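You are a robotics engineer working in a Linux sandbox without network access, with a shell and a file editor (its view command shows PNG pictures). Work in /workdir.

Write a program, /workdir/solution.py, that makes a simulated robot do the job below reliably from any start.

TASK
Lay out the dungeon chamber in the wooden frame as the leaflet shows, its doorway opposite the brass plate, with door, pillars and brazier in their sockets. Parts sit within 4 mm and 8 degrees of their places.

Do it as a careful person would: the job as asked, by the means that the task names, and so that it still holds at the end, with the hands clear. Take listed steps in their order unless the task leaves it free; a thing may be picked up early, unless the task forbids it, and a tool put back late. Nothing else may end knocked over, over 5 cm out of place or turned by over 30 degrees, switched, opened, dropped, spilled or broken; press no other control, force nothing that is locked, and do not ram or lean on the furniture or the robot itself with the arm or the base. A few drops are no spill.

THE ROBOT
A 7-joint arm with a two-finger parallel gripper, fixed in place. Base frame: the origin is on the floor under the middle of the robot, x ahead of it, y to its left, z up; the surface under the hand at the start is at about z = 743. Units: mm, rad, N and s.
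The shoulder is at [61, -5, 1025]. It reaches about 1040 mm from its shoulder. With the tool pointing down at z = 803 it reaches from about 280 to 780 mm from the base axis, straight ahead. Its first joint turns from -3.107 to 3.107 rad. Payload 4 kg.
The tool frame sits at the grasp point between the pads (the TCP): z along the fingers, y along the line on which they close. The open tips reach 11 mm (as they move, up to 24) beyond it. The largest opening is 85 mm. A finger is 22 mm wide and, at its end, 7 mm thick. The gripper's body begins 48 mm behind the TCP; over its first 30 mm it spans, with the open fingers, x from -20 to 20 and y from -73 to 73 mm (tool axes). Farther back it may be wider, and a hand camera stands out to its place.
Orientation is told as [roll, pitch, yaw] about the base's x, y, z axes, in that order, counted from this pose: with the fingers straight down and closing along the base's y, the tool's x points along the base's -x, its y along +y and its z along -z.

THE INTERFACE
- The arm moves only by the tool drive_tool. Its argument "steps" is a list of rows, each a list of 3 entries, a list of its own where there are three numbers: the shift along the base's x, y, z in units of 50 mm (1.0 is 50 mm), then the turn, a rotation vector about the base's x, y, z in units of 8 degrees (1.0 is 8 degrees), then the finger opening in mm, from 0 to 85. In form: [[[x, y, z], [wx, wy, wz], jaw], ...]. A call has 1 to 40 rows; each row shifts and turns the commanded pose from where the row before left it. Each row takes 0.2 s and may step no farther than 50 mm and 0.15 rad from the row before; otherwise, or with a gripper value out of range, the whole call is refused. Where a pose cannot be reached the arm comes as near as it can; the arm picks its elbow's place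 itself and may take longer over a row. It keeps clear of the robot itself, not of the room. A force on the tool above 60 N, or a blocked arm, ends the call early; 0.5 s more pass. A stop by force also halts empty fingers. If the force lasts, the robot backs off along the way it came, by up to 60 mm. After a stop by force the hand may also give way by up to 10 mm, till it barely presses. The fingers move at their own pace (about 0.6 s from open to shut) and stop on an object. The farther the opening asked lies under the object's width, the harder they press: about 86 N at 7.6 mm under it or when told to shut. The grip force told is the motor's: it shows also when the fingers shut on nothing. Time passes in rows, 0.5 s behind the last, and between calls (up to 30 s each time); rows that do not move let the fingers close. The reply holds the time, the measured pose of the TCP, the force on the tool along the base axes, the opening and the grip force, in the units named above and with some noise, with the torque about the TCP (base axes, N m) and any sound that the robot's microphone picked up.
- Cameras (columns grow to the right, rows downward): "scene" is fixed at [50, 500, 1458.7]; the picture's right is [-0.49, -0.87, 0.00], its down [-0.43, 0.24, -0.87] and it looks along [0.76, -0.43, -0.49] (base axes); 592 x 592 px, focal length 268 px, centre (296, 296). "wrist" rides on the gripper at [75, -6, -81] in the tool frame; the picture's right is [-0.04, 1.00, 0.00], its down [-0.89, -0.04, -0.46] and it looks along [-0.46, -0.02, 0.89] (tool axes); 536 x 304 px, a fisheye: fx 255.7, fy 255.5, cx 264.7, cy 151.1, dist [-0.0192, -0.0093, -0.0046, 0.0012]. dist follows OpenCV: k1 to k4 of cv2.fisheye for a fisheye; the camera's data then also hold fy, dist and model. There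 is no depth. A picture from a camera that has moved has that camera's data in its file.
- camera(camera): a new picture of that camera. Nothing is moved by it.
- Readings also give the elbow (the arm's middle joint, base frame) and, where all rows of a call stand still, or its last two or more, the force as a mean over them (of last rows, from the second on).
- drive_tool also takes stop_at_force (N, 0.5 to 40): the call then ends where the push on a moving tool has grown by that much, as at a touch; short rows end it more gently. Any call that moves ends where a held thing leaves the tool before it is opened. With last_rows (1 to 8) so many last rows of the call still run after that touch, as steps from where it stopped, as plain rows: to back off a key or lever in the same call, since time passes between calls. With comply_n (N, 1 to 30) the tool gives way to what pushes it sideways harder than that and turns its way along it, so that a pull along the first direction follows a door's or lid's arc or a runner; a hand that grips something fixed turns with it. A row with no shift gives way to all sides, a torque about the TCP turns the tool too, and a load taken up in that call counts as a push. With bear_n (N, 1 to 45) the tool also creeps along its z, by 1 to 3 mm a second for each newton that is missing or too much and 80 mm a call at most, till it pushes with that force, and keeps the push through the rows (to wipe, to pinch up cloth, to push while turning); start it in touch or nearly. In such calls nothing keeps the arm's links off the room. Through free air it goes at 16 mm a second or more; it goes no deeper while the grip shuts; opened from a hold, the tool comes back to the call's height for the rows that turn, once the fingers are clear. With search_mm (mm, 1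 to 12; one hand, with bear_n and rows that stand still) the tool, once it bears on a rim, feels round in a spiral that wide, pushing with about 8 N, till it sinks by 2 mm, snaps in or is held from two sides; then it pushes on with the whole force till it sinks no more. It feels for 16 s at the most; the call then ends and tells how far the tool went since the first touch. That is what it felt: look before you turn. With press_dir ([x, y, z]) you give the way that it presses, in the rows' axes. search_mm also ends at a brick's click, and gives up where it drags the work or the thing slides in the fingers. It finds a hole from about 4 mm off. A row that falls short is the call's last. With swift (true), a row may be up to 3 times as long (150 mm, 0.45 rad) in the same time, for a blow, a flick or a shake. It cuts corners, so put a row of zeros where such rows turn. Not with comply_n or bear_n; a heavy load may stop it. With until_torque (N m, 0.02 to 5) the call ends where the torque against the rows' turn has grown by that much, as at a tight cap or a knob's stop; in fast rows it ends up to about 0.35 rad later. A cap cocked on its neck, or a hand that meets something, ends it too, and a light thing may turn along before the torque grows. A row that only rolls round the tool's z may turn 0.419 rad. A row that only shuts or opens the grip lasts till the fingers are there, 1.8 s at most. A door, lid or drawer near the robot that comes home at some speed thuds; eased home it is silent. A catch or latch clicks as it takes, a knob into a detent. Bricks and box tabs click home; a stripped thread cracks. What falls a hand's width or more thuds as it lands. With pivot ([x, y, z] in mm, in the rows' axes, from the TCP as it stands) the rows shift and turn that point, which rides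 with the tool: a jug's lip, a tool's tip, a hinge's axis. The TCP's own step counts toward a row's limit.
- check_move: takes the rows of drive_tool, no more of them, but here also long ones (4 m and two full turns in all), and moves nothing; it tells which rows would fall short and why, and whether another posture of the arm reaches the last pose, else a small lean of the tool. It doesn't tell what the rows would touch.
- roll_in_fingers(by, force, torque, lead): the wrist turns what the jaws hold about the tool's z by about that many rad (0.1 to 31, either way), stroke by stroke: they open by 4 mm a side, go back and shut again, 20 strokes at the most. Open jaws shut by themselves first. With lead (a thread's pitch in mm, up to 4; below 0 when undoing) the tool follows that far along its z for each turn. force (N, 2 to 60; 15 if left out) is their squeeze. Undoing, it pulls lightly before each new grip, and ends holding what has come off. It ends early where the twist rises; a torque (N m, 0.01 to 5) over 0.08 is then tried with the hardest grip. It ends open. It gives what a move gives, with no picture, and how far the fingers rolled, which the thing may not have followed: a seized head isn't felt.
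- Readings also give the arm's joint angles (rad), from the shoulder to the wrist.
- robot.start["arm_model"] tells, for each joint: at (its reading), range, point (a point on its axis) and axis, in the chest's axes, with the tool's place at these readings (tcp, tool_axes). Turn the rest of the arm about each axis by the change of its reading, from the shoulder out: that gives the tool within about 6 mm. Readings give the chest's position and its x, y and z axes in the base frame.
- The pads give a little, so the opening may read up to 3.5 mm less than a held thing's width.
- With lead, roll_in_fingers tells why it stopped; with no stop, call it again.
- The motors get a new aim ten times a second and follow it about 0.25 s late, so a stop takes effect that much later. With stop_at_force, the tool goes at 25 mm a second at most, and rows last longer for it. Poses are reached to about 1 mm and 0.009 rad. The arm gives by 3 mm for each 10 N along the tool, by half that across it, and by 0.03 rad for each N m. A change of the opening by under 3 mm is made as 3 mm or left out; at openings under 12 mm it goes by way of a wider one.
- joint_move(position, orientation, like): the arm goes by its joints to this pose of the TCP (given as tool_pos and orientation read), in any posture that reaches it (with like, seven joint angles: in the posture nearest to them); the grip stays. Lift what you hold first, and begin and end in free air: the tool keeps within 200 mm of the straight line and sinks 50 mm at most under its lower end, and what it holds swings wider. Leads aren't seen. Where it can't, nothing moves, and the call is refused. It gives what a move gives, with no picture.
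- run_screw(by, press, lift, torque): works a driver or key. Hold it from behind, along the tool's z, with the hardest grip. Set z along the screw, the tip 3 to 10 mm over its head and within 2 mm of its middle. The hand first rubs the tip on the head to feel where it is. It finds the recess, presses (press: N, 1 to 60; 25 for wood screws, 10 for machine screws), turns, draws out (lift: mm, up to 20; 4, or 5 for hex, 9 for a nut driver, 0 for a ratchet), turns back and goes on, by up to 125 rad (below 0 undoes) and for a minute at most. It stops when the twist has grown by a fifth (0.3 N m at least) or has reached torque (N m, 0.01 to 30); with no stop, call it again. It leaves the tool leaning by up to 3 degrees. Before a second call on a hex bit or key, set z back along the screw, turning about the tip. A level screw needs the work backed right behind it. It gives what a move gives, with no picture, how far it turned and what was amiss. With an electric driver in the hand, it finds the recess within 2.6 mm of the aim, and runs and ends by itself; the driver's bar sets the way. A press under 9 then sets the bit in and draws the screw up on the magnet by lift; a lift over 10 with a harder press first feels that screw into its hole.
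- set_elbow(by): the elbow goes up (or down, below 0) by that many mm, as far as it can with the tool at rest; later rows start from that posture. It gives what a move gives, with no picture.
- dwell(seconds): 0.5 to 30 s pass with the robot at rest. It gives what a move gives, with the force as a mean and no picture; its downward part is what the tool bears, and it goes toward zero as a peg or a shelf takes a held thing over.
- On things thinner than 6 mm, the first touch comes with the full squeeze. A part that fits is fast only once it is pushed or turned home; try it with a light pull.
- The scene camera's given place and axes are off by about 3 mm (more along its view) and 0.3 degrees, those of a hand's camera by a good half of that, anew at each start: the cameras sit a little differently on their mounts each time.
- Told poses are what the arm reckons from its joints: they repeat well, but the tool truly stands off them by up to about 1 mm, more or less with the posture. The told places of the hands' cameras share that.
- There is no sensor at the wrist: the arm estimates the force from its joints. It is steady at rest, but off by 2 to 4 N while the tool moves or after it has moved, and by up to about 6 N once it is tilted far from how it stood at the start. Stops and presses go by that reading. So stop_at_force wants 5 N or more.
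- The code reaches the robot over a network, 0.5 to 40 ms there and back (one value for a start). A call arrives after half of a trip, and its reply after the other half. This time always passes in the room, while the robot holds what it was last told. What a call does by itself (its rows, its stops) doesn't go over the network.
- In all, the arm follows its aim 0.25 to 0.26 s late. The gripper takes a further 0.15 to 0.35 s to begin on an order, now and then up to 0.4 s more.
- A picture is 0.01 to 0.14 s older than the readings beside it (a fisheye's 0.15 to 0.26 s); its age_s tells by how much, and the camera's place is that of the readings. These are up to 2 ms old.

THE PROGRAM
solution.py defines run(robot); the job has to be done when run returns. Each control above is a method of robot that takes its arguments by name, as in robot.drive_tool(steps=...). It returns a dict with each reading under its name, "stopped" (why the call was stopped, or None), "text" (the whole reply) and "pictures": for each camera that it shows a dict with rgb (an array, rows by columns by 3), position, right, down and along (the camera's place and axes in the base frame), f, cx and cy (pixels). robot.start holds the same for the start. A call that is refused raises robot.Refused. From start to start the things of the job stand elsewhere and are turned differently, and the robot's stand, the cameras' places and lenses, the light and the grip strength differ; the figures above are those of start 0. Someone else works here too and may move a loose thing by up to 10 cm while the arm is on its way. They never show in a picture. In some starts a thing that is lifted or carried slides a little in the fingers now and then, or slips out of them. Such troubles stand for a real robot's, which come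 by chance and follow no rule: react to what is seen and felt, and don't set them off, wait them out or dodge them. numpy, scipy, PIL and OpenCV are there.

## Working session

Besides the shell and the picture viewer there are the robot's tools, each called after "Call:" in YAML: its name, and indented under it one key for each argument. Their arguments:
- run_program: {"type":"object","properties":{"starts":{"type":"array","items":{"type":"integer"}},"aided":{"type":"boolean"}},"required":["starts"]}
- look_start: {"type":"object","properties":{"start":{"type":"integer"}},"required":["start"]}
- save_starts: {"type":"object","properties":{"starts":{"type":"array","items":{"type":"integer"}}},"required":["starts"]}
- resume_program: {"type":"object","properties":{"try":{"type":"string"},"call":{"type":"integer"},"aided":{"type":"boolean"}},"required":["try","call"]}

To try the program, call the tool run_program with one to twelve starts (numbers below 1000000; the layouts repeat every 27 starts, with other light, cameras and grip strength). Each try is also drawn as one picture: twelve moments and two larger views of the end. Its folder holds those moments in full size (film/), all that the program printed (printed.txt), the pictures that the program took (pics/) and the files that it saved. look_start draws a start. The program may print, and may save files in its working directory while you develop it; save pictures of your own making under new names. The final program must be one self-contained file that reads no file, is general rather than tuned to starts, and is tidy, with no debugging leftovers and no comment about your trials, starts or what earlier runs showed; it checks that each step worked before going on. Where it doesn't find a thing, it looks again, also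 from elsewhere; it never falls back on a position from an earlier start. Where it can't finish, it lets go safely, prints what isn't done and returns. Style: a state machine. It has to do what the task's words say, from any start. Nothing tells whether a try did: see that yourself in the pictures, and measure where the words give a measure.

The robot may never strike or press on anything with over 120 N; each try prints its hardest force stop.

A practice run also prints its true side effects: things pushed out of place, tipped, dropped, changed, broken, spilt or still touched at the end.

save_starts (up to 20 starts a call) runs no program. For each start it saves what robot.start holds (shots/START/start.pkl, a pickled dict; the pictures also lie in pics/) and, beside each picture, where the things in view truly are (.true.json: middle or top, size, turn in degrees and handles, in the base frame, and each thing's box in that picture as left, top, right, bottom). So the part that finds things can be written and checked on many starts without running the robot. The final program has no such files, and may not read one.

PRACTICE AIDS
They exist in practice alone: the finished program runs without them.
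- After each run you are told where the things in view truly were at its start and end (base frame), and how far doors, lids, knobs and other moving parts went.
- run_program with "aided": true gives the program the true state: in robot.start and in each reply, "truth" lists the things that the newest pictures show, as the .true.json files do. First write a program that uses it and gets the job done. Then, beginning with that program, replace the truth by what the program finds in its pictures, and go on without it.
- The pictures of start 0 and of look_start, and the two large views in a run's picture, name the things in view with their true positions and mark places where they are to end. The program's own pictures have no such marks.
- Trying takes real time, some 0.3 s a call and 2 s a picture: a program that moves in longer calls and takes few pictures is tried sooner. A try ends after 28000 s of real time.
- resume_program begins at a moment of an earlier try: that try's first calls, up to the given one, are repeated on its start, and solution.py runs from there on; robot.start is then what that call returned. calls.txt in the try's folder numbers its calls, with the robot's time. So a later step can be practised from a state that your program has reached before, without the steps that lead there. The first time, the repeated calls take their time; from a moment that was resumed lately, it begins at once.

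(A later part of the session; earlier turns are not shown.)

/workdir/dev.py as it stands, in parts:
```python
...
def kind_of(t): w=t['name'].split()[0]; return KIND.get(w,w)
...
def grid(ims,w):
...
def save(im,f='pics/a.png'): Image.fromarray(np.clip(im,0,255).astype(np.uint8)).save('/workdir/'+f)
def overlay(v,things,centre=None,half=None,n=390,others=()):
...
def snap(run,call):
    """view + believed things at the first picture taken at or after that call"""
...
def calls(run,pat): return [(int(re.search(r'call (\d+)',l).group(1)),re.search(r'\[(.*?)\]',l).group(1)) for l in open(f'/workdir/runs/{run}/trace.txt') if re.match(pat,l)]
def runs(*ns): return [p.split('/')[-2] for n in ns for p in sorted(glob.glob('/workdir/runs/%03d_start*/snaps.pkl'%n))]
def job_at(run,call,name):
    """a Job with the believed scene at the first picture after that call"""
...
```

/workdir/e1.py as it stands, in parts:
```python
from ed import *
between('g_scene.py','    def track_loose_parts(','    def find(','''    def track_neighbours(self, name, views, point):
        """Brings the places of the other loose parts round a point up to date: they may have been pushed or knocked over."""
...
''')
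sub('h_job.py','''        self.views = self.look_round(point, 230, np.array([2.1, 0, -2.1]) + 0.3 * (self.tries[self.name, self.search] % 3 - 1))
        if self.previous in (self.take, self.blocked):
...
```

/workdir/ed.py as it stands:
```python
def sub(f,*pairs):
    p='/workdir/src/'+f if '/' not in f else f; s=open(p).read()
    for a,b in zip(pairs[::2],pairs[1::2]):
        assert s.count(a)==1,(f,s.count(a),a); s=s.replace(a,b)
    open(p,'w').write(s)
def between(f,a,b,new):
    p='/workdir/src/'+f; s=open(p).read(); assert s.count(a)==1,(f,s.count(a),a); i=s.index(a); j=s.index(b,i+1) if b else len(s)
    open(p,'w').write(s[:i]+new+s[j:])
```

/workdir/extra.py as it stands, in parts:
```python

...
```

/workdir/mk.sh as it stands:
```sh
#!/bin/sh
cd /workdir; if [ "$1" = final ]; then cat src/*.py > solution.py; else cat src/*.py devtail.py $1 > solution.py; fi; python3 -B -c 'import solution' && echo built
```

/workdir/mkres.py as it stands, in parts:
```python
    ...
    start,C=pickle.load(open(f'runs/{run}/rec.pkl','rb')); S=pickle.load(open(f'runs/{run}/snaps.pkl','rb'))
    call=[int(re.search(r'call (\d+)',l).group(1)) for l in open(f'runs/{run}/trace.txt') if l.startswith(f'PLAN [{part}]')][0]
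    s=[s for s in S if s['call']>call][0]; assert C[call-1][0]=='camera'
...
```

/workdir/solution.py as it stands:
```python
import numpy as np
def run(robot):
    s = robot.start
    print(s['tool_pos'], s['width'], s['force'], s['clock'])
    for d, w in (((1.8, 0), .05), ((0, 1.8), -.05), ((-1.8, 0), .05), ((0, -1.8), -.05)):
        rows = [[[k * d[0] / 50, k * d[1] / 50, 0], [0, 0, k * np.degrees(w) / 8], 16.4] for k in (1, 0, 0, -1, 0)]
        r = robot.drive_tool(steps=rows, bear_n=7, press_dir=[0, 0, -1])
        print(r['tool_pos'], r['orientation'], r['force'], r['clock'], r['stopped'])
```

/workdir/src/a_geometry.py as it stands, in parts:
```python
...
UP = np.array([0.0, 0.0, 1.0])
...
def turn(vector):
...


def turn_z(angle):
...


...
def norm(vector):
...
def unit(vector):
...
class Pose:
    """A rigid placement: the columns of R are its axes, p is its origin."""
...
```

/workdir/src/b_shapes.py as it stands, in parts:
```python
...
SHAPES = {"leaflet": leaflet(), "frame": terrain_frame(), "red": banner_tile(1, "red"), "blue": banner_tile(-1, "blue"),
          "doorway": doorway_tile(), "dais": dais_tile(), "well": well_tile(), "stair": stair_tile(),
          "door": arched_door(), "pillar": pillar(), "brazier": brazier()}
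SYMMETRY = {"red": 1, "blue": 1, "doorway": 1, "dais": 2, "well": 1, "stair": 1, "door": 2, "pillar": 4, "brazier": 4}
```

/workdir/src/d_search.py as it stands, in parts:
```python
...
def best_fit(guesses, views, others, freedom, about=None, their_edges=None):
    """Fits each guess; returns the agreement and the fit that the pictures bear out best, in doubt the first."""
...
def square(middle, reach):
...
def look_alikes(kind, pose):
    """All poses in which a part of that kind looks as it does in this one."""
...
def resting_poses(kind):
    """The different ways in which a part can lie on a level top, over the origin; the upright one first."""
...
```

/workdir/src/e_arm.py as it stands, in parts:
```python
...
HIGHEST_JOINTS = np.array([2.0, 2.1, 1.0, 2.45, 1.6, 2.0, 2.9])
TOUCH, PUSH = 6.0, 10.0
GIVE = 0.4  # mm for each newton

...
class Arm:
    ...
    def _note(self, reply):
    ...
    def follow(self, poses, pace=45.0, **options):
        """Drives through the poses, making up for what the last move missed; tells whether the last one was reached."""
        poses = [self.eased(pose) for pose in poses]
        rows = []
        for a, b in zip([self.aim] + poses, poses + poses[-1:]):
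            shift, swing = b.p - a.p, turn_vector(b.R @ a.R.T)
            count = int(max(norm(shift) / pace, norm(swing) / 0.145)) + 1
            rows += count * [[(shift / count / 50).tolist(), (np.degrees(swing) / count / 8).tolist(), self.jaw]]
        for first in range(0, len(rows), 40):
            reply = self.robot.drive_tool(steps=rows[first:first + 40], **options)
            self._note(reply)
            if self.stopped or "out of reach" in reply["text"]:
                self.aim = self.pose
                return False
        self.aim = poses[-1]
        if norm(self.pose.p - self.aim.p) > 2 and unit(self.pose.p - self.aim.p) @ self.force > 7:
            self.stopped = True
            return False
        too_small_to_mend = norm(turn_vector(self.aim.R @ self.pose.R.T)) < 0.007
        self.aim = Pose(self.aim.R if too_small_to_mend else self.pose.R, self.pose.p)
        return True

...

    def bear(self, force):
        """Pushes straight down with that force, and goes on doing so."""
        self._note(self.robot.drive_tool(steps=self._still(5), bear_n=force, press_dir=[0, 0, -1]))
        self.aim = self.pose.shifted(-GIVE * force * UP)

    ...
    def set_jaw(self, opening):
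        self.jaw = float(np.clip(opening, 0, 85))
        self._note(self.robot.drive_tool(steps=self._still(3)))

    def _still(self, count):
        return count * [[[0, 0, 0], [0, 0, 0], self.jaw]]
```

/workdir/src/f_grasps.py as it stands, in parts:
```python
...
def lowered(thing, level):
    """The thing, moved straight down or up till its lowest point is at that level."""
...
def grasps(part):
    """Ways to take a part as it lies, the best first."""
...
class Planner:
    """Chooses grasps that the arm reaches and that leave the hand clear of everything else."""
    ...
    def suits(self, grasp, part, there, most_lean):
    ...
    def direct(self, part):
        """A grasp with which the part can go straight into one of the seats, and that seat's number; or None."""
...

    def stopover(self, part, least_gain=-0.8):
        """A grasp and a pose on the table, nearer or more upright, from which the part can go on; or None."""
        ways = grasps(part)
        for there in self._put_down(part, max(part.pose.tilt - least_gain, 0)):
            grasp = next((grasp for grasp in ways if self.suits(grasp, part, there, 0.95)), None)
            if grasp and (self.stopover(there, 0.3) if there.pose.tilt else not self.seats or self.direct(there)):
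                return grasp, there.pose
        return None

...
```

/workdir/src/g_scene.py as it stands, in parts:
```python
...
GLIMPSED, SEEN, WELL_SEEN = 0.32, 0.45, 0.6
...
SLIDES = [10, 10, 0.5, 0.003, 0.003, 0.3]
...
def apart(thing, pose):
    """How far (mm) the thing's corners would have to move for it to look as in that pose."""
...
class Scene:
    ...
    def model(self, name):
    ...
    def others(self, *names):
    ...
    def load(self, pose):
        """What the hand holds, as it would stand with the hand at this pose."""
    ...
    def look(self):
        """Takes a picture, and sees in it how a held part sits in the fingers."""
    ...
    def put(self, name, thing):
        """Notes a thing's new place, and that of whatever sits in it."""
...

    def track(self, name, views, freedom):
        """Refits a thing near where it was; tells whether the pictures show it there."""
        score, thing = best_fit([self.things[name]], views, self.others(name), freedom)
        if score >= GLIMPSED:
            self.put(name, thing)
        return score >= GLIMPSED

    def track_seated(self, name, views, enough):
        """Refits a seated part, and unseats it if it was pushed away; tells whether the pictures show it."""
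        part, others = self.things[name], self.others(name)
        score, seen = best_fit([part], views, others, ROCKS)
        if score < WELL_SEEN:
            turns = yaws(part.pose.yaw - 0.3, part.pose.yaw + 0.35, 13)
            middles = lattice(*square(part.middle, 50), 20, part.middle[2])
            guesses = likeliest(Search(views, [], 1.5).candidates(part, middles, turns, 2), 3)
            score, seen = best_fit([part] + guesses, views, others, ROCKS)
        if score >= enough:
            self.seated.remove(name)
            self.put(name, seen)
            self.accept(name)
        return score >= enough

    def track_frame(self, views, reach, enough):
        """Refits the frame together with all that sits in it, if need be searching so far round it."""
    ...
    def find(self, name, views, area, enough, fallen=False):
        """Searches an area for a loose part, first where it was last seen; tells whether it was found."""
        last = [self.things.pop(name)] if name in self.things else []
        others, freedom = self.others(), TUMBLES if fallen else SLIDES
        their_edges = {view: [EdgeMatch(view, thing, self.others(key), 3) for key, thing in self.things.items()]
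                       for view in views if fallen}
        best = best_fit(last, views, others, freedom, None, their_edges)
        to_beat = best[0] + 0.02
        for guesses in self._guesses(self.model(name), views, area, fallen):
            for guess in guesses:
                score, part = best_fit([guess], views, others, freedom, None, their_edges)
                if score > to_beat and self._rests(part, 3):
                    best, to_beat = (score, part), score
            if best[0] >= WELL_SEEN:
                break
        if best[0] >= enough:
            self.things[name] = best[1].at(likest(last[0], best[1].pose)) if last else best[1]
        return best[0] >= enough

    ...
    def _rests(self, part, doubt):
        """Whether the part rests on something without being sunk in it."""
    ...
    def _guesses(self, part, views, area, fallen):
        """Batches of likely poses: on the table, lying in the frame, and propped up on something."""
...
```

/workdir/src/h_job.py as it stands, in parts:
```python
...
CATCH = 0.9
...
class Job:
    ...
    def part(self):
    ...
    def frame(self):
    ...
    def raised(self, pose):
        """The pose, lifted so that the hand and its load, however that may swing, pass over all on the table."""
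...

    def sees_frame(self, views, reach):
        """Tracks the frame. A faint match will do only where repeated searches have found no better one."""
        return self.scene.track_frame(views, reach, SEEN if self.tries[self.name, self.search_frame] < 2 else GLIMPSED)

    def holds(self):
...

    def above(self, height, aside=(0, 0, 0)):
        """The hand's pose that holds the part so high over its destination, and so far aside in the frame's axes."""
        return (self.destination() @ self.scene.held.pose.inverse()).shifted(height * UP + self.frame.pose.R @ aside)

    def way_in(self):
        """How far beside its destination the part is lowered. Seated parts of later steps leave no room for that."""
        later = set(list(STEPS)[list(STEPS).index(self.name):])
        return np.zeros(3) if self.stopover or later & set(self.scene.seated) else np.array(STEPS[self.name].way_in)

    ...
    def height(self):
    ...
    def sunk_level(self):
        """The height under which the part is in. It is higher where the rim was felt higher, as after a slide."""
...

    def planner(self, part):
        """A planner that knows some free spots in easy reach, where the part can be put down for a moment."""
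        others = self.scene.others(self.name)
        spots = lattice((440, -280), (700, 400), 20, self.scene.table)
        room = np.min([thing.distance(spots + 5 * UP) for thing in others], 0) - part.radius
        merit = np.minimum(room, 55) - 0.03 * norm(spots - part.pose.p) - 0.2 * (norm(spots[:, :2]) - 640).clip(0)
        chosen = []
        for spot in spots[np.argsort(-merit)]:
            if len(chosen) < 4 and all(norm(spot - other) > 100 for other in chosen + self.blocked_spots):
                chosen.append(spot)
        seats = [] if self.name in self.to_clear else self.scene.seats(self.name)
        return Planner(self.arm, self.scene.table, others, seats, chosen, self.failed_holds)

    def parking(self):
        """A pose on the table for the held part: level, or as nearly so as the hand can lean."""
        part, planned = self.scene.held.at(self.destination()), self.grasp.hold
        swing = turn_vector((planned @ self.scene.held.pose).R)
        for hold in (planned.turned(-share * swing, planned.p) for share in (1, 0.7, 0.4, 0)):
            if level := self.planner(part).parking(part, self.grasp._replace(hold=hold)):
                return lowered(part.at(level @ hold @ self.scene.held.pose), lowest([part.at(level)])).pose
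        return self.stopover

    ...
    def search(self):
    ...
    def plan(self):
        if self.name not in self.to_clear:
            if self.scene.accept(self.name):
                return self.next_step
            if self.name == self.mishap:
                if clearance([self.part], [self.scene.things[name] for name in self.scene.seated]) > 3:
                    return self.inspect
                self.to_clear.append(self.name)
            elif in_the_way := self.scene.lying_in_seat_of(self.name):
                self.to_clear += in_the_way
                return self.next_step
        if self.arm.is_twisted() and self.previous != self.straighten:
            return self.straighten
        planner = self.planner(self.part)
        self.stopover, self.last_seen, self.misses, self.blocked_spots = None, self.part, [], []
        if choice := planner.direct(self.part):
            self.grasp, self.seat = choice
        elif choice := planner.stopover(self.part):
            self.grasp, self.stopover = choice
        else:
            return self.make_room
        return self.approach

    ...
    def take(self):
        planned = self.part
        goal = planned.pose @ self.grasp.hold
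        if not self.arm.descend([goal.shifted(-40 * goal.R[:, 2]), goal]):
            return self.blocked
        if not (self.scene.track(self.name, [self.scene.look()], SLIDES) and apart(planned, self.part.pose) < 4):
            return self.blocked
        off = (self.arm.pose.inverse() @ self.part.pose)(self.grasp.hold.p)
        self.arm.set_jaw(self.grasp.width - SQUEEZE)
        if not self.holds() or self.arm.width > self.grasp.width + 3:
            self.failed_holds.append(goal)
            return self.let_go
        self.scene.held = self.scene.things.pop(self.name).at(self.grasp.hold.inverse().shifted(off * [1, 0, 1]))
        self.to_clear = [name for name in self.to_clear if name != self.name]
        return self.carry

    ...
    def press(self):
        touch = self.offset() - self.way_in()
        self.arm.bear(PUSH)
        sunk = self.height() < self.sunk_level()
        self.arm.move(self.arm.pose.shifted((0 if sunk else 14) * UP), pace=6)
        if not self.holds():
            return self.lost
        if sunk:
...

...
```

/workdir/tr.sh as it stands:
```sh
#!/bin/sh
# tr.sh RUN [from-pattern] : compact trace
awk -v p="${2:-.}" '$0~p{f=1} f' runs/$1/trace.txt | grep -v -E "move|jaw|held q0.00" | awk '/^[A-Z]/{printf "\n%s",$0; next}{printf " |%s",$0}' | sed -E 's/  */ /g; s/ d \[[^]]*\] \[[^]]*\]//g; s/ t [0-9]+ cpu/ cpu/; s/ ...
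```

```bash
cd /workdir && python3 - <<'E'
from ed import *
sub('e_arm.py','''            rows += count * [[(shift / count / 50).tolist(), (np.degrees(swing) / count / 8).tolist(), self.jaw]]
''','''            rows += count * [self._row(shift / count, swing / count)]
''','''    def bear(self, force):
        """Pushes straight down with that force, and goes on doing so."""
        self._note(self.robot.drive_tool(steps=self._still(5), bear_n=force, press_dir=[0, 0, -1]))
''','''    def bear(self, force, shift=STILL, wiggle=0.0):
        """Pushes straight down with that force while it shifts and turns to and fro, and goes on pushing."""
        rows = [self._row(shift)] + [self._row(STILL, k * wiggle * UP) for k in (1, -1, -1, 1)]
        self._note(self.robot.drive_tool(steps=rows, bear_n=force, press_dir=[0, 0, -1]))
''','''steps=self._still(3)))

    def _still(self, count):
        return count * [[[0, 0, 0], [0, 0, 0], self.jaw]]
''','''steps=3 * [self._row()]))

    def _row(self, shift=STILL, swing=STILL):
        return [(shift / 50).tolist(), (np.degrees(swing) / 8).tolist(), self.jaw]
''','''TOUCH, PUSH = 6.0, 10.0
''','''STILL = np.zeros(3)
TOUCH, PUSH = 6.0, 10.0
''')
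sub('h_job.py','''        self.arm.bear(PUSH)
''','''        self.arm.bear(PUSH)
        if self.scene.held.kind == "brazier":
            self.wiggle_in()
''','''    def planner(self, part):''','''    def wiggle_in(self):
        """Slides a squat part about on its socket's rim till it sinks, first the way that the rim pushes it."""
        first = 2 * CATCH * unit(self.arm.force * [1, 1, 0])
        places = [STILL] + [turn_z(quarters * np.pi / 2) @ first for quarters in (0, 1, -1, 2)]
        for shift in np.diff(places, axis=0):
            if self.height() >= self.sunk_level():
                self.arm.bear(0.7 * PUSH, shift, 0.06)

    def planner(self, part):''',
'''        return np.zeros(3) if self.stopover or''','''        return STILL if self.stopover or''',
'''aside=(0, 0, 0)):''','''aside=STILL):''')
E
grep -n "def unit" -A3 src/a_geometry.py
cat > t25.py <<'E'
from dev import *
np.set_printoptions(precision=1,suppress=True,linewidth=200)
def err(th,truth):
    T=[t for t in truth or [] if kind_of(t)==th.kind]
    if not T: return 99
    t=min(T,key=lambda t:norm(th.middle-t['centre'])); return round(float(norm((th.middle-t['centre'])[:2])),1)
k=int(sys.argv[1]); out=[]
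for R in runs(*range(31,42))[k::2]:
    for state,reach in (('APPROACH',125),('TAKE',25)):
        for c,name in calls(R,state):
            try: j,v=job_at(R,c,name)
            except (IndexError,KeyError): continue
            s=j.scene
            if name not in s.things or not v.truth: continue
            last=s.things.pop(name); a=best_fit([last],[v],s.others(),SLIDES)
            G=[best_fit([g],[v],s.others(),SLIDES) for b in s._guesses(s.model(name),[v],square(last.middle,reach),False) for g in b]
            G=[g for g in G if s._rests(g[1],3) and apart(a[1],g[1].pose)>4]
            b=max(G,key=lambda g:g[0],default=(0,last))
            out.append((state,R,c,last.kind,round(float(a[0]),2),err(a[1],v.truth),round(float(b[0]),2),err(b[1],v.truth)))
pickle.dump(out,open(f'/tmp/o{k}.pkl','wb'))
E
export OMP_NUM_THREADS=1; time (python3 t25.py 0 & python3 t25.py 1; wait)
```

```text
46:def unit(vector):
47-    return vector / (norm(vector)[..., None] + 1e-12)
48-
49-
real	4m15.015s
user	8m5.192s
sys	0m10.785s
```

```bash
cd /workdir && python3 - <<'E'
import pickle,numpy as np
O=pickle.load(open('/tmp/o0.pkl','rb'))+pickle.load(open('/tmp/o1.pkl','rb'))
for st in ('APPROACH','TAKE'):
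    X=[o for o in O if o[0]==st]; print(st,len(X))
    print(' right place, rival close:'); [print('   ',o[1:]) for o in X if o[5]<5 and o[6]>o[4]-0.05 and o[6]>0.3]
    print(' wrong place:',sum(o[5]>=5 for o in X)); [print('   ',o[1:]) for o in X if o[5]>=5 and (o[4]>0.27 or o[7]>5 or o[6]<0.45)]
    print(' low:',sorted((o[4],o[3]) for o in X if o[5]<5)[:10])
E
```

```text
APPROACH 643
 right place, rival close:
    ('039_start15', 161, 'door', 0.58, 0.7, 0.54, 17.1)
    ('041_start44', 377, 'door', 0.44, 1.1, 0.53, 15.2)
    ('041_start44', 468, 'pillar', 0.36, 0.4, 0.4, 17.6)
    ('032_start167', 149, 'door', 0.5, 0.7, 0.48, 13.1)
    ('033_start190', 147, 'door', 0.59, 0.4, 0.55, 8.3)
    ('040_start50', 298, 'door', 0.53, 2.0, 0.51, 15.7)
 wrong place: 10
    ('034_start189', 112, 'brazier', 0.09, 32.3, 0.12, 138.8)
    ('039_start15', 30, 'red', 0.3, 58.8, 0.78, 6.4)
    ('039_start15', 32, 'red', 0.4, 18.3, 0.73, 1.3)
    ('041_start44', 381, 'door', 0.35, 11.2, 0.46, 0.8)
    ('041_start44', 471, 'pillar', 0.36, 18.2, 0.37, 2.0)
    ('041_start45', 228, 'well', 0.17, 12.6, 0.12, 159.2)
 low: [(0.36, 'pillar'), (0.44, 'door'), (0.45, 'blue'), (0.46, 'pillar'), (0.46, 'pillar'), (0.5, 'door'), (0.51, 'pillar'), (0.51, 'pillar'), (0.51, 'pillar'), (0.51, 'pillar')]
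TAKE 632
 right place, rival close:
    ('036_start224', 159, 'door', 0.8, 1.9, 0.76, 4.9)
 wrong place: 8
    ('036_start218', 52, 'blue', 0.1, 67.3, 0.17, 42.7)
    ('039_start20', 132, 'stair', 0.14, 99.3, 0.27, 57.5)
    ('040_start19', 53, 'blue', 0.23, 53.5, 0.36, 12.8)
    ('041_start44', 473, 'pillar', 0.36, 17.3, 0.67, 0.6)
    ('041_start47', 229, 'well', 0.18, 83.5, 0.21, 92.0)
    ('032_start173', 32, 'red', 0.08, 86.2, 0.28, 51.9)
    ('039_start14', 72, 'doorway', 0.01, 91.6, 0.1, 69.3)
    ('039_start19', 32, 'red', 0.03, 65.5, 0.12, 40.1)
 low: [(0.54, 'blue'), (0.55, 'door'), (0.55, 'pillar'), (0.56, 'pillar'), (0.57, 'blue'), (0.58, 'pillar'), (0.59, 'door'), (0.59, 'pillar'), (0.6, 'pillar'), (0.61, 'pillar')]
```

```bash
cd /workdir && python3 - <<'E'
from ed import *
sub('g_scene.py','''    def track(self, name, views, freedom):''','''    def track(self, name, views, freedom, enough=GLIMPSED):''',
'''        if score >= GLIMPSED:
            self.put(name, thing)
        return score >= GLIMPSED
''','''        if score >= enough:
            self.put(name, thing)
        return score >= enough
''','''        to_beat = best[0] + 0.02
''','''        to_beat = best[0] + (0.02 if len(views) > 1 else 0.15)
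''')
sub('h_job.py','''        if not (self.scene.track(self.name, [self.scene.look()], SLIDES) and apart(planned, self.part.pose) < 4):
''','''        seen = self.scene.track(self.name, [self.scene.look()], SLIDES, self.enough_after(self.blocked))
        if not seen or apart(planned, self.part.pose) > 4:
''','''    def sees_frame(self, views, reach):
        """Tracks the frame. A faint match will do only where repeated searches have found no better one."""
        return self.scene.track_frame(views, reach, SEEN if self.tries[self.name, self.search_frame] < 2 else GLIMPSED)
''','''    def enough_after(self, state):
        """A faint match will do only where that state has repeatedly led to no better one."""
        return SEEN if self.tries[self.name, state] < 2 else GLIMPSED

    def sees_frame(self, views, reach):
        return self.scene.track_frame(views, reach, self.enough_after(self.search_frame))
''')
E
sed -n 53,72p src/b_shapes.py; python3 - <<'E'
from dev import *
for k in SHAPES:
    if k in SYMMETRY: print(k,[(round(np.degrees(r.tilt)),np.round(-r.R[2],1).tolist()) for r in resting_poses(k)])
v=snap('041_start45',352); V=[v]
for k in range(2): V.append(snap('041_start45',V[-1].snap['call']))
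p=snap('041_start45',358).things['stair tile']
save(grid([overlay(v,[p],half=80,n=330) for v in V],3))
E
```

```text
def well_tile():
    solids = [paving(-LONG, LONG, -SHORT, SHORT), wall(-48.75, -39.25, -23.75, 23.75),
              lathe([(17, PAVING), (17, 25.9)], "sand", 6), lathe([(12, PAVING), (12, 26.2)], "water", 6)]
    return Shape(solids, joints=paving_joints(50, 25, lambda x, y: True))


def stair_tile():
    solids = [paving(-LONG, LONG, -SHORT, SHORT), wall(39.25, 48.75, -23.75, 23.75)]
    solids += [box(-16 + 11.05 * i, -4.95 + 11.05 * i, -16, 16, PAVING, 15.8 + 7 * i, "sand") for i in range(5)]
    return Shape(solids, joints=paving_joints(50, 25, lambda x, y: x < 0))


def arched_door():
    def arch(radius, half_thickness, material):
        outline = [(radius, 4.9), (-radius, 4.9)]
        outline += [(radius * np.cos(a), 36.2 + radius * np.sin(a)) for a in np.linspace(0, np.pi, 9)]
        return Solid([(x, m * half_thickness, z) for x, z in outline for m in (1, -1)], material)
    return Shape([block(22, 7.4, BEVEL, 4.9, "sand"), arch(22, 4.55, "sand"), arch(15.7, 4.85, "wood")])


red [(0, [-0.0, -0.0, -1.0]), (92, [-1.0, -0.0, 0.0]), (92, [1.0, -0.0, 0.0]), (92, [0.0, 1.0, 0.0]), (92, [-0.0, -1.0, 0.0]), (135, [0.6, -0.3, 0.7]), (180, [-0.0, -0.0, 1.0])]
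blue [(0, [-0.0, -0.0, -1.0]), (92, [1.0, -0.0, 0.0]), (92, [-1.0, -0.0, 0.0]), (92, [0.0, 1.0, 0.0]), (92, [-0.0, -1.0, 0.0]), (135, [-0.6, -0.3, 0.7]), (180, [-0.0, -0.0, 1.0])]
doorway [(0, [-0.0, -0.0, -1.0]), (92, [0.0, 1.0, 0.0]), (92, [1.0, -0.0, 0.0]), (92, [-1.0, -0.0, 0.0]), (137, [-0.0, -0.7, 0.7])]
dais [(0, [-0.0, -0.0, -1.0]), (120, [0.0, 0.9, 0.5]), (180, [0.0, -0.0, 1.0])]
well [(0, [-0.0, -0.0, -1.0]), (92, [0.0, 1.0, 0.0]), (92, [-0.0, -1.0, 0.0]), (92, [-1.0, -0.0, 0.0]), (163, [0.3, -0.0, 1.0])]
stair [(0, [-0.0, -0.0, -1.0]), (92, [0.0, 1.0, 0.0]), (92, [-0.0, -1.0, 0.0]), (92, [1.0, -0.0, 0.0]), (156, [-0.4, -0.0, 0.9])]
door [(0, [-0.0, -0.0, -1.0]), (90, [1.0, -0.0, -0.0]), (93, [0.0, 1.0, 0.1])]
pillar [(0, [-0.0, -0.0, -1.0]), (90, [1.0, -0.0, 0.0])]
brazier [(0, [-0.0, -0.0, -1.0]), (84, [0.0, 1.0, -0.1])]
```

View /workdir/pics/a.png

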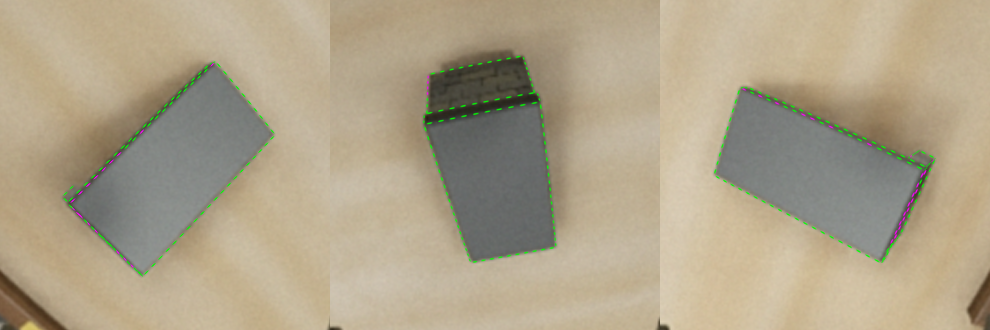

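```bash
cd /workdir && cat > t26.py <<'E'
from dev import *
np.set_printoptions(precision=1,suppress=True,linewidth=200)
R,c=sys.argv[1],int(sys.argv[2]); names=[n for n in STEPS if STEPS[n].kind in sys.argv[3:]]
for name in names:
    for rest in resting_poses(STEPS[name].kind)[1:]:
        j,v=job_at(R,c,name); s=j.scene; i=list(STEPS).index(name)
        for n in list(STEPS)[i:]:
            if n in s.seated: s.seated.remove(n); s.things.pop(n)
        spot=j.planner(s.model(name).at(Pose(p=[520,0,s.table]))).spots[0]
        s.things[name]=s.model(name).at(Pose(turn_z(0.4),spot)@Pose(rest.R,rest.p*s.scale)); path=[]; t=time.time()
        for _ in range(4):
            P=j.planner(j.part)
            if P.direct(j.part): path.append('seat'); break
            ch=P.stopover(j.part)
            if not ch: path.append('NONE'); break
            path.append((round(np.degrees(ch[1].tilt)),round(ch[0].width))); s.things[name]=j.part.at(ch[1])
        print(name,round(np.degrees(rest.tilt)),-rest.R[2],path,'%.0f s'%(time.time()-t),flush=True)
E
export OMP_NUM_THREADS=1; timeout 560 python3 t26.py 041_start45 370 stair well > /tmp/a0 & timeout 560 python3 t26.py 041_start45 370 red doorway dais > /tmp/a1; wait; cat /tmp/a0 /tmp/a1
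```

```text
well tile 92 [0. 1. 0.] [(92, 9), (0, 9), 'seat'] 1 s
well tile 92 [-0. -1.  0.] [(0, 9), 'seat'] 0 s
well tile 92 [-1. -0.  0.] [(92, 32), (0, 32), 'seat'] 2 s
well tile 163 [ 0.3 -0.   1. ] [(163, 46), (92, 46), (0, 32), 'seat'] 11 s
stair tile 92 [0. 1. 0.] [(0, 29), 'seat'] 0 s
stair tile 92 [-0. -1.  0.] [(0, 29), 'seat'] 0 s
stair tile 92 [ 1. -0.  0.] [(0, 46), 'seat'] 1 s
stair tile 156 [-0.4 -0.   0.9] ['NONE'] 95 s
red banner tile 92 [-1. -0.  0.] [(92, 10), (0, 10), 'seat'] 1 s
red banner tile 92 [ 1. -0.  0.] [(0, 10), 'seat'] 0 s
red banner tile 92 [0. 1. 0.] [(0, 9), 'seat'] 0 s
red banner tile 92 [-0. -1.  0.] [(0, 9), 'seat'] 1 s
red banner tile 135 [ 0.6 -0.3  0.7] [(92, 46), (0, 9), 'seat'] 6 s
red banner tile 180 [-0. -0.  1.] [(92, 46), (0, 9), 'seat'] 4 s
doorway tile 92 [0. 1. 0.] [(92, 8), (0, 9), 'seat'] 44 s
doorway tile 92 [ 1. -0.  0.] [(0, 9), 'seat'] 0 s
doorway tile 92 [-1. -0.  0.] [(92, 9), (0, 9), 'seat'] 27 s
doorway tile 137 [-0.  -0.7  0.7] ['NONE'] 218 s
dais tile 120 [0.  0.9 0.5] ['NONE'] 26 s
dais tile 180 [ 0. -0.  1.] ['NONE'] 82 s
```

```bash
cd /workdir && python3 - <<'E'
from dev import *
H=Counter()
for p in sorted(glob.glob('runs/0*_start*/trace.txt')):
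    L=open(p).read().split('\n')
    for i,l in enumerate(L):
        if l.startswith('LOST') and 'INJECTED' not in L[i-1]:
            name=re.search(r'\[(.*?)\]',l).group(1)
            t=next((re.search(r'tilt \d+/(\d+)',x).group(1) for x in L[i:i+30] if f'see {name} True' in x and re.search(r'tilt \d+/(\d+)',x)),None)
            if name in STEPS: H[STEPS[name].kind,t and round(int(t)/10)*10]+=1
print(sorted(H.items(),key=str))
E
```

```text
[(('blue', 0), 9), (('blue', 180), 1), (('blue', 90), 1), (('brazier', 80), 5), (('dais', 0), 8), (('door', 0), 4), (('door', 90), 3), (('doorway', 0), 1), (('doorway', 90), 1), (('pillar', 90), 7), (('red', 0), 3), (('red', 80), 1), (('red', 90), 1), (('stair', 0), 9), (('well', 0), 4), (('well', 20), 1)]
```

```bash
cd /workdir && python3 - <<'E'
from ed import *
between('f_grasps.py','    def parking(self',None,'''    def righting(self, part):
        """For a tile that lies face down: a grasp, and a slanted pose from which it tips upright; or None."""
        axis = max((X, -X, Y, -Y), key=lambda axis: np.cross(Z, part.pose.R[2]) @ axis + 0.1 * axis[1])
        ways = grasps(part) if part.pose.tilt > 1.9 else []
        slants = [part.at(Pose(turn(-slant * axis))) for slant in (0.4, 0.7, 1.0, 1.33)]
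        for there in self._on_spots(part, [lowered(slanted, 0).pose for slanted in slants]):
            if grasp := next((grasp for grasp in ways if self.suits(grasp, part, there, 0.95)), None):
                return grasp, there.pose
        return None

    def parking(self, part, grasp):
        """A pose on the table in which a part that is held with this grasp can be left; or None."""
        places = self._put_down(part, part.pose.tilt + 0.1)
        return next((there.pose for there in places if self.suits(grasp, there, there, 0.95)), None)

    def _put_down(self, part, most_tilt):
        """The part, in each way in which it can be put on a free spot."""
        rests = [max(look_alikes(part.kind, rest), key=lambda pose: pose.R[2] @ part.pose.R[2])
                 for rest in resting_poses(part.kind) if rest.tilt <= most_tilt]
        return self._on_spots(part, [Pose(rest.R, rest.p * part.scale) for rest in rests])

    def _on_spots(self, part, poses):
        for pose, spot, eighths in itertools.product(poses, self.spots, (0, 1, -1, 2, -2, 3, -3, 4)):
            yield part.at(Pose(turn_z(part.pose.yaw + eighths * np.pi / 4), spot) @ pose)
''')
sub('h_job.py','planner.stopover(self.part):','planner.stopover(self.part) or planner.righting(self.part):')
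E
cat > t27.py <<'E'
from dev import *
np.set_printoptions(precision=1,suppress=True,linewidth=200)
R,c=sys.argv[1],int(sys.argv[2]); names=[n for n in STEPS if STEPS[n].kind in sys.argv[3:]]
for name in names:
    for rest in resting_poses(STEPS[name].kind)[1:]:
      if rest.tilt<2: continue
      for yaw in (0.4,2.0,3.5,5.0):
        j,v=job_at(R,c,name); s=j.scene; i=list(STEPS).index(name)
        for n in list(STEPS)[i:]:
            if n in s.seated: s.seated.remove(n); s.things.pop(n)
        spot=j.planner(s.model(name).at(Pose(p=[520,0,s.table]))).spots[0]
        s.things[name]=s.model(name).at(Pose(turn_z(yaw),spot)@Pose(rest.R,rest.p*s.scale)); t=time.time()
        ch=j.planner(j.part).righting(j.part)
        print(name,round(np.degrees(rest.tilt)),yaw,ch and (round(np.degrees(ch[1].tilt)),round(ch[0].width),ch[0].hold.p),'%.0f s'%(time.time()-t),flush=True)
E
export OMP_NUM_THREADS=1; timeout 560 python3 t27.py 041_start45 370 stair doorway > /tmp/a0 & timeout 560 python3 t27.py 041_start45 370 dais > /tmp/a1; wait; cat /tmp/a0 /tmp/a1
```

```text
doorway tile 137 0.4 (40, 23, array([34. , 36.5, 28.2])) 2 s
doorway tile 137 2.0 (40, 23, array([34. , 36.5, 28.2])) 1 s
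doorway tile 137 3.5 (57, 23, array([-34. ,  38.8,  25. ])) 3 s
doorway tile 137 5.0 (76, 23, array([34. , 31.8, 19.8])) 4 s
stair tile 156 0.4 None 2 s
stair tile 156 2.0 (57, 46, array([45.1,  0. ,  0.4])) 1 s
stair tile 156 3.5 (76, 46, array([49.3,  0. , -6. ])) 2 s
stair tile 156 5.0 (57, 46, array([45.1,  0. ,  0.4])) 1 s
dais tile 120 0.4 (40, 8, array([ 37.2, -26.4,   4.2])) 1 s
dais tile 120 2.0 (40, 8, array([-37.2, -26.4,   4.2])) 1 s
dais tile 120 3.5 (40, 8, array([-37.2, -26.4,   4.2])) 1 s
dais tile 120 5.0 (40, 8, array([ 40.6, -25.9,   4.2])) 1 s
dais tile 180 0.4 None 2 s
dais tile 180 2.0 (76, 46, array([43.6,  0. , -2.2])) 2 s
dais tile 180 3.5 (76, 46, array([43.6,  0. , -2.2])) 2 s
dais tile 180 5.0 None 2 s
```

```bash
cd /workdir && python3 - <<'E'
from ed import *
between('f_grasps.py','    def stopover(self','    def _put_down(','''    def stopover(self, part):
        """A grasp and a pose on the table, nearer, more upright or turned, from which the part can go on; or None."""
        return self._step_up(part) or self._resting(part, part.pose.tilt + 0.8)

    def parking(self, part, grasp):
        """A pose on the table in which a part that is held with this grasp can be left; or None."""
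        places = self._put_down(part, part.pose.tilt + 0.1)
        return next((there.pose for there in places if self.suits(grasp, there, there, 0.95)), None)

    def _step_up(self, part):
        return self._resting(part, max(part.pose.tilt - 0.3, 0)) or self._tipping(part)

    def _resting(self, part, most_tilt):
        """A stopover in which the part rests, tilted by no more than that."""
        for grasp, there in self._moves(part, self._put_down(part, most_tilt)):
            if self._step_up(there) if there.pose.tilt else not self.seats or self.direct(there):
                return grasp, there.pose
        return None

    def _tipping(self, part):
        """A stopover for a tile that lies face down: it is stood on an edge, at a slant from which it tips upright."""
        if part.pose.tilt < 1.9:
            return None
        edge = max((X, -X, Y, -Y), key=lambda axis: np.cross(part.pose.R[2], Z) @ axis + 0.1 * axis[1])
        slants = [lowered(part.at(Pose(turn(slant * edge))), 0).pose for slant in (0.4, 0.7, 1.0, 1.3)]
        return next(((grasp, there.pose) for grasp, there in self._moves(part, self._on_spots(part, slants))), None)

    def _moves(self, part, places):
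        """Each of the places that the part can be brought to, with the best grasp for that."""
        ways = grasps(part)
        for there in places:
            if grasp := next((grasp for grasp in ways if self.suits(grasp, part, there, 0.95)), None):
                yield grasp, there

''')
sub('h_job.py','planner.stopover(self.part) or planner.righting(self.part):','planner.stopover(self.part):')
sub('/workdir/t26.py',"        j,v=job_at","        if rest.tilt<2: continue\n        j,v=job_at","s.things[name]=j.part.at(ch[1])","s.things[name]=j.part.at(ch[1] if ch[1].tilt>1.4 else Pose(turn_z(ch[1].yaw),np.r_[ch[1].p[:2],s.table]))")
E
export OMP_NUM_THREADS=1; timeout 560 python3 t26.py 041_start45 370 stair well doorway > /tmp/a0 & timeout 560 python3 t26.py 041_start45 370 red dais > /tmp/a1; wait; cat /tmp/a0 /tmp/a1; grep -n "^PLAN .stair" runs/041_start45/trace.txt | head -5
```

```text
doorway tile 137 [-0.  -0.7  0.7] [(40, 23), 'seat'] 8 s
well tile 163 [ 0.3 -0.   1. ] [(57, 46), 'seat'] 4 s
stair tile 156 [-0.4 -0.   0.9] [(156, 46), (74, 46), 'seat'] 20 s
red banner tile 135 [ 0.6 -0.3  0.7] [(92, 46), (0, 9), 'seat'] 5 s
red banner tile 180 [-0. -0.  1.] [(92, 46), (0, 9), 'seat'] 4 s
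dais tile 120 [0.  0.9 0.5] [(40, 8), 'seat'] 2 s
dais tile 180 [ 0. -0.  1.] [(74, 46), 'seat'] 5 s
387:PLAN [stair tile] call 319 t 827 cpu 442
391:PLAN [stair tile] call 322 t 831 cpu 443
413:PLAN [stair tile] call 358 t 931 cpu 501
423:PLAN [stair tile] call 364 t 949 cpu 514
428:PLAN [stair tile] call 370 t 990 cpu 612
```

```bash
cd /workdir && sed -i "s/if l.startswith(f'PLAN \[{part}\]')\]\[0\]/if l.startswith(f'PLAN [{part}]')][int(os.environ.get('NTH',0))]/" mkres.py && NTH=2 python3 mkres.py 041_start45 'stair tile'
```

```text
built
resume 041_start45 at call 358
```

Call:
resume_program:
  try: "041_start45"
  call: 358
  aided: true

```text
start 45: the program ran to its end; ended at 1305 s after 180 calls; force stops 0; side effects: none; picture: runs/046_start45/film.png
truly, at the start (base frame, mm): terrain frame middle [681.0, 78.0, 743.0], turned -93.0 degrees; red banner tile middle [622.0, -193.0, 755.0], turned -9.0 degrees; blue banner tile middle [483.0, -160.0, 755.0], turned -118.0 degrees; doorway tile middle [801.0, 298.0, 755.0], turned -155.0 degrees; dais tile middle [531.0, 339.0, 746.0], turned 20.0 degrees; well tile middle [509.0, 219.0, 755.0], turned 84.0 degrees; stair tile middle [475.0, -63.0, 755.0], turned 147.0 degrees; arched door middle [718.0, 404.0, 761.0], turned -98.0 degrees; stone pillar middle [746.0, -230.0, 760.0], turned -82.0 degrees; stone pillar middle [717.0, -318.0, 760.0], turned -55.0 degrees; brazier middle [676.0, 370.0, 755.0], turned -137.0 degrees
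truly, at the end (base frame, mm): terrain frame middle [681.0, 78.0, 743.0], turned -93.0 degrees; red banner tile middle [709.0, 146.0, 766.0], turned -93.0 degrees; blue banner tile middle [701.0, 7.0, 766.0], turned -93.0 degrees; doorway tile middle [728.0, 75.0, 766.0], turned -93.0 degrees; dais tile middle [681.0, 77.0, 757.0], turned 87.0 degrees; well tile middle [637.0, 127.0, 766.0], turned -94.0 degrees; stair tile middle [632.0, 35.0, 766.0], turned -93.0 degrees; arched door middle [741.0, 74.0, 775.0], turned -93.0 degrees; stone pillar middle [690.0, 19.0, 774.0], turned -3.0 degrees; stone pillar middle [697.0, 135.0, 774.0], turned 87.0 degrees; brazier middle [680.0, 77.0, 785.0], turned 177.0 degrees; leaflet middle [964.0, 11.0, 871.0], turned -84.0 degrees
The chamber is laid out.
{'approach': 8, 'search': 2, 'miss': 5} cpu 62
```

```bash
cd /workdir && ./tr.sh 046_start45 . 190 | grep -E "^(PLAN|SEARCH|PRESS|CHECK|PUT|LOWER)" | sed -E 's/hold \[[^]]*\]//; s/ q \[[^]]*\]//; s/ F \[.*//' | cut -c1-150
```

```text
PLAN [stair tile] call 1 cpu 1 | cost 38.8 width 45.9  stopover [480. 40. 777.6] tilt 156
LOWER [stair tile] call 11 cpu 9 | offset [-0.2 0.4 1.3]
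CHECK [stair tile] call 15 cpu 9 | see stair tile False q0.18 err [14.4 12.7 42.1] yaw 180.0 tilt 74/156
SEARCH [stair tile] call 16 cpu 9 | see stair tile True q0.73 err [ 0.5 0.2 -1. ] yaw 0.2 tilt 156/156
PLAN [stair tile] call 23 cpu 17 | cost 14.0 width 45.9  stopover [453.5 14.1 759.8] tilt 156
LOWER [stair tile] call 33 cpu 33 | offset [-0.7 -0.5 0.9]
CHECK [stair tile] call 37 cpu 33 | see stair tile True q0.78 err [-0.4 -0.7 -0.2] yaw 0.2 tilt 156/156
PLAN [stair tile] call 38 cpu 33 | cost 34.0 width 45.9  stopover [460. 20. 771.6] tilt 156
LOWER [stair tile] call 49 cpu 39 | offset [ 0.1 0.2 -0. ]
CHECK [stair tile] call 53 cpu 39 | see stair tile False q0.25 err [ 7.1 7. 27.9] yaw 0.2 tilt 57/0
SEARCH [stair tile] call 54 cpu 39 | see stair tile True q0.68 err [-0.2 -0.2 -1.5] yaw -0.3 tilt 0/0
PLAN [stair tile] call 61 cpu 47 | cost 0.0 width 29.7  stopover None tilt 0
LOWER [stair tile] call 71 cpu 50 | offset [0.1 0.3 0.4]
PRESS [stair tile] call 73 cpu 50 | offset [0. 0.8 0.5]
CHECK [stair tile] call 77 cpu 50 | see frame True q0.65 err [ 1. -0.7 0. ] yaw -0.6 tilt 0/0 | see stair tile True q0.71 err [ 0.3 -1. -0.2] yaw -0.4
PLAN [door] call 78 cpu 51 | cost 8.6 width 9.0  stopover None tilt 0
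LOWER [door] call 89 cpu 52 | offset [0.1 0.5 3. ]
PRESS [door] call 91 cpu 52 | offset [ 0.2 0.2 13.7]
LOWER [door] call 93 cpu 52 | offset [ 0.2 -0.4 2.8]
PRESS [door] call 95 cpu 52 | offset [-0.3 -0.9 14. ]
LOWER [door] call 97 cpu 52 | offset [-0.3 -0.3 2.8]
PRESS [door] call 99 cpu 52 | offset [-1.5 -0.5 13.1]
LOWER [door] call 101 cpu 52 | offset [1.7 0.2 2.9]
PRESS [door] call 103 cpu 52 | offset [ 2.1 0.1 13.1]
LOWER [door] call 105 cpu 52 | offset [-0.8 1.6 7.3]
PRESS [door] call 107 cpu 52 | offset [-0.9 1.5 17.7]
LOWER [door] call 109 cpu 52 | offset [ 0.7 -0.6 2.6]
PRESS [door] call 111 cpu 52 | offset [ 0.6 -0.1 2.4]
CHECK [door] call 115 cpu 52 | see frame True q0.62 err [-1.2 0.5 -1.7] yaw -0.7 tilt 0/0 | see door True q0.81 err [-0.6 -0.7 0.1] yaw -0.6 tilt 4/0
PLAN [left pillar] call 116 cpu 53 | cost 2.9 width 16.5  stopover None tilt 0
LOWER [left pillar] call 127 cpu 54 | offset [ 0.3 -0. 2.6]
PRESS [left pillar] call 129 cpu 54 | offset [ 0.2 0.2 -0.3]
CHECK [left pillar] call 133 cpu 54 | see frame True q0.61 err [-0.6 -0.3 -0.7] yaw -0.8 tilt 0/0 | see left pillar True q0.81 err [-0.4 1.1 0.9] yaw 
PLAN [right pillar] call 134 cpu 54 | cost 2.9 width 16.5  stopover None tilt 0
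LOWER [right pillar] call 145 cpu 56 | offset [-0.3 0.4 0.1]
PRESS [right pillar] call 147 cpu 56 | offset [-0.4 0.8 0.1]
CHECK [right pillar] call 151 cpu 56 | see frame True q0.66 err [-0.3 0.2 -1. ] yaw -0.6 tilt 0/0 | see right pillar True q0.73 err [0.1 0.5 1.3] yaw 
PLAN [brazier] call 152 cpu 57 | cost 2.9 width 21.3  stopover None tilt 0
LOWER [brazier] call 163 cpu 58 | offset [0. 0. 2.8]
PRESS [brazier] call 165 cpu 58 | offset [-0.6 -0.8 -1.2]
CHECK [brazier] call 170 cpu 58 | see frame True q0.66 err [ 0.4 -0.6 -1.6] yaw -0.6 tilt 0/0 | see brazier True q0.44 err [ 0. 0.3 -0.3] yaw -0.5 til
```

```bash
cd /workdir && cp -r src bak/src_046 && ./mk.sh && awk 'length>120' src/*.py
```

```text
built
```

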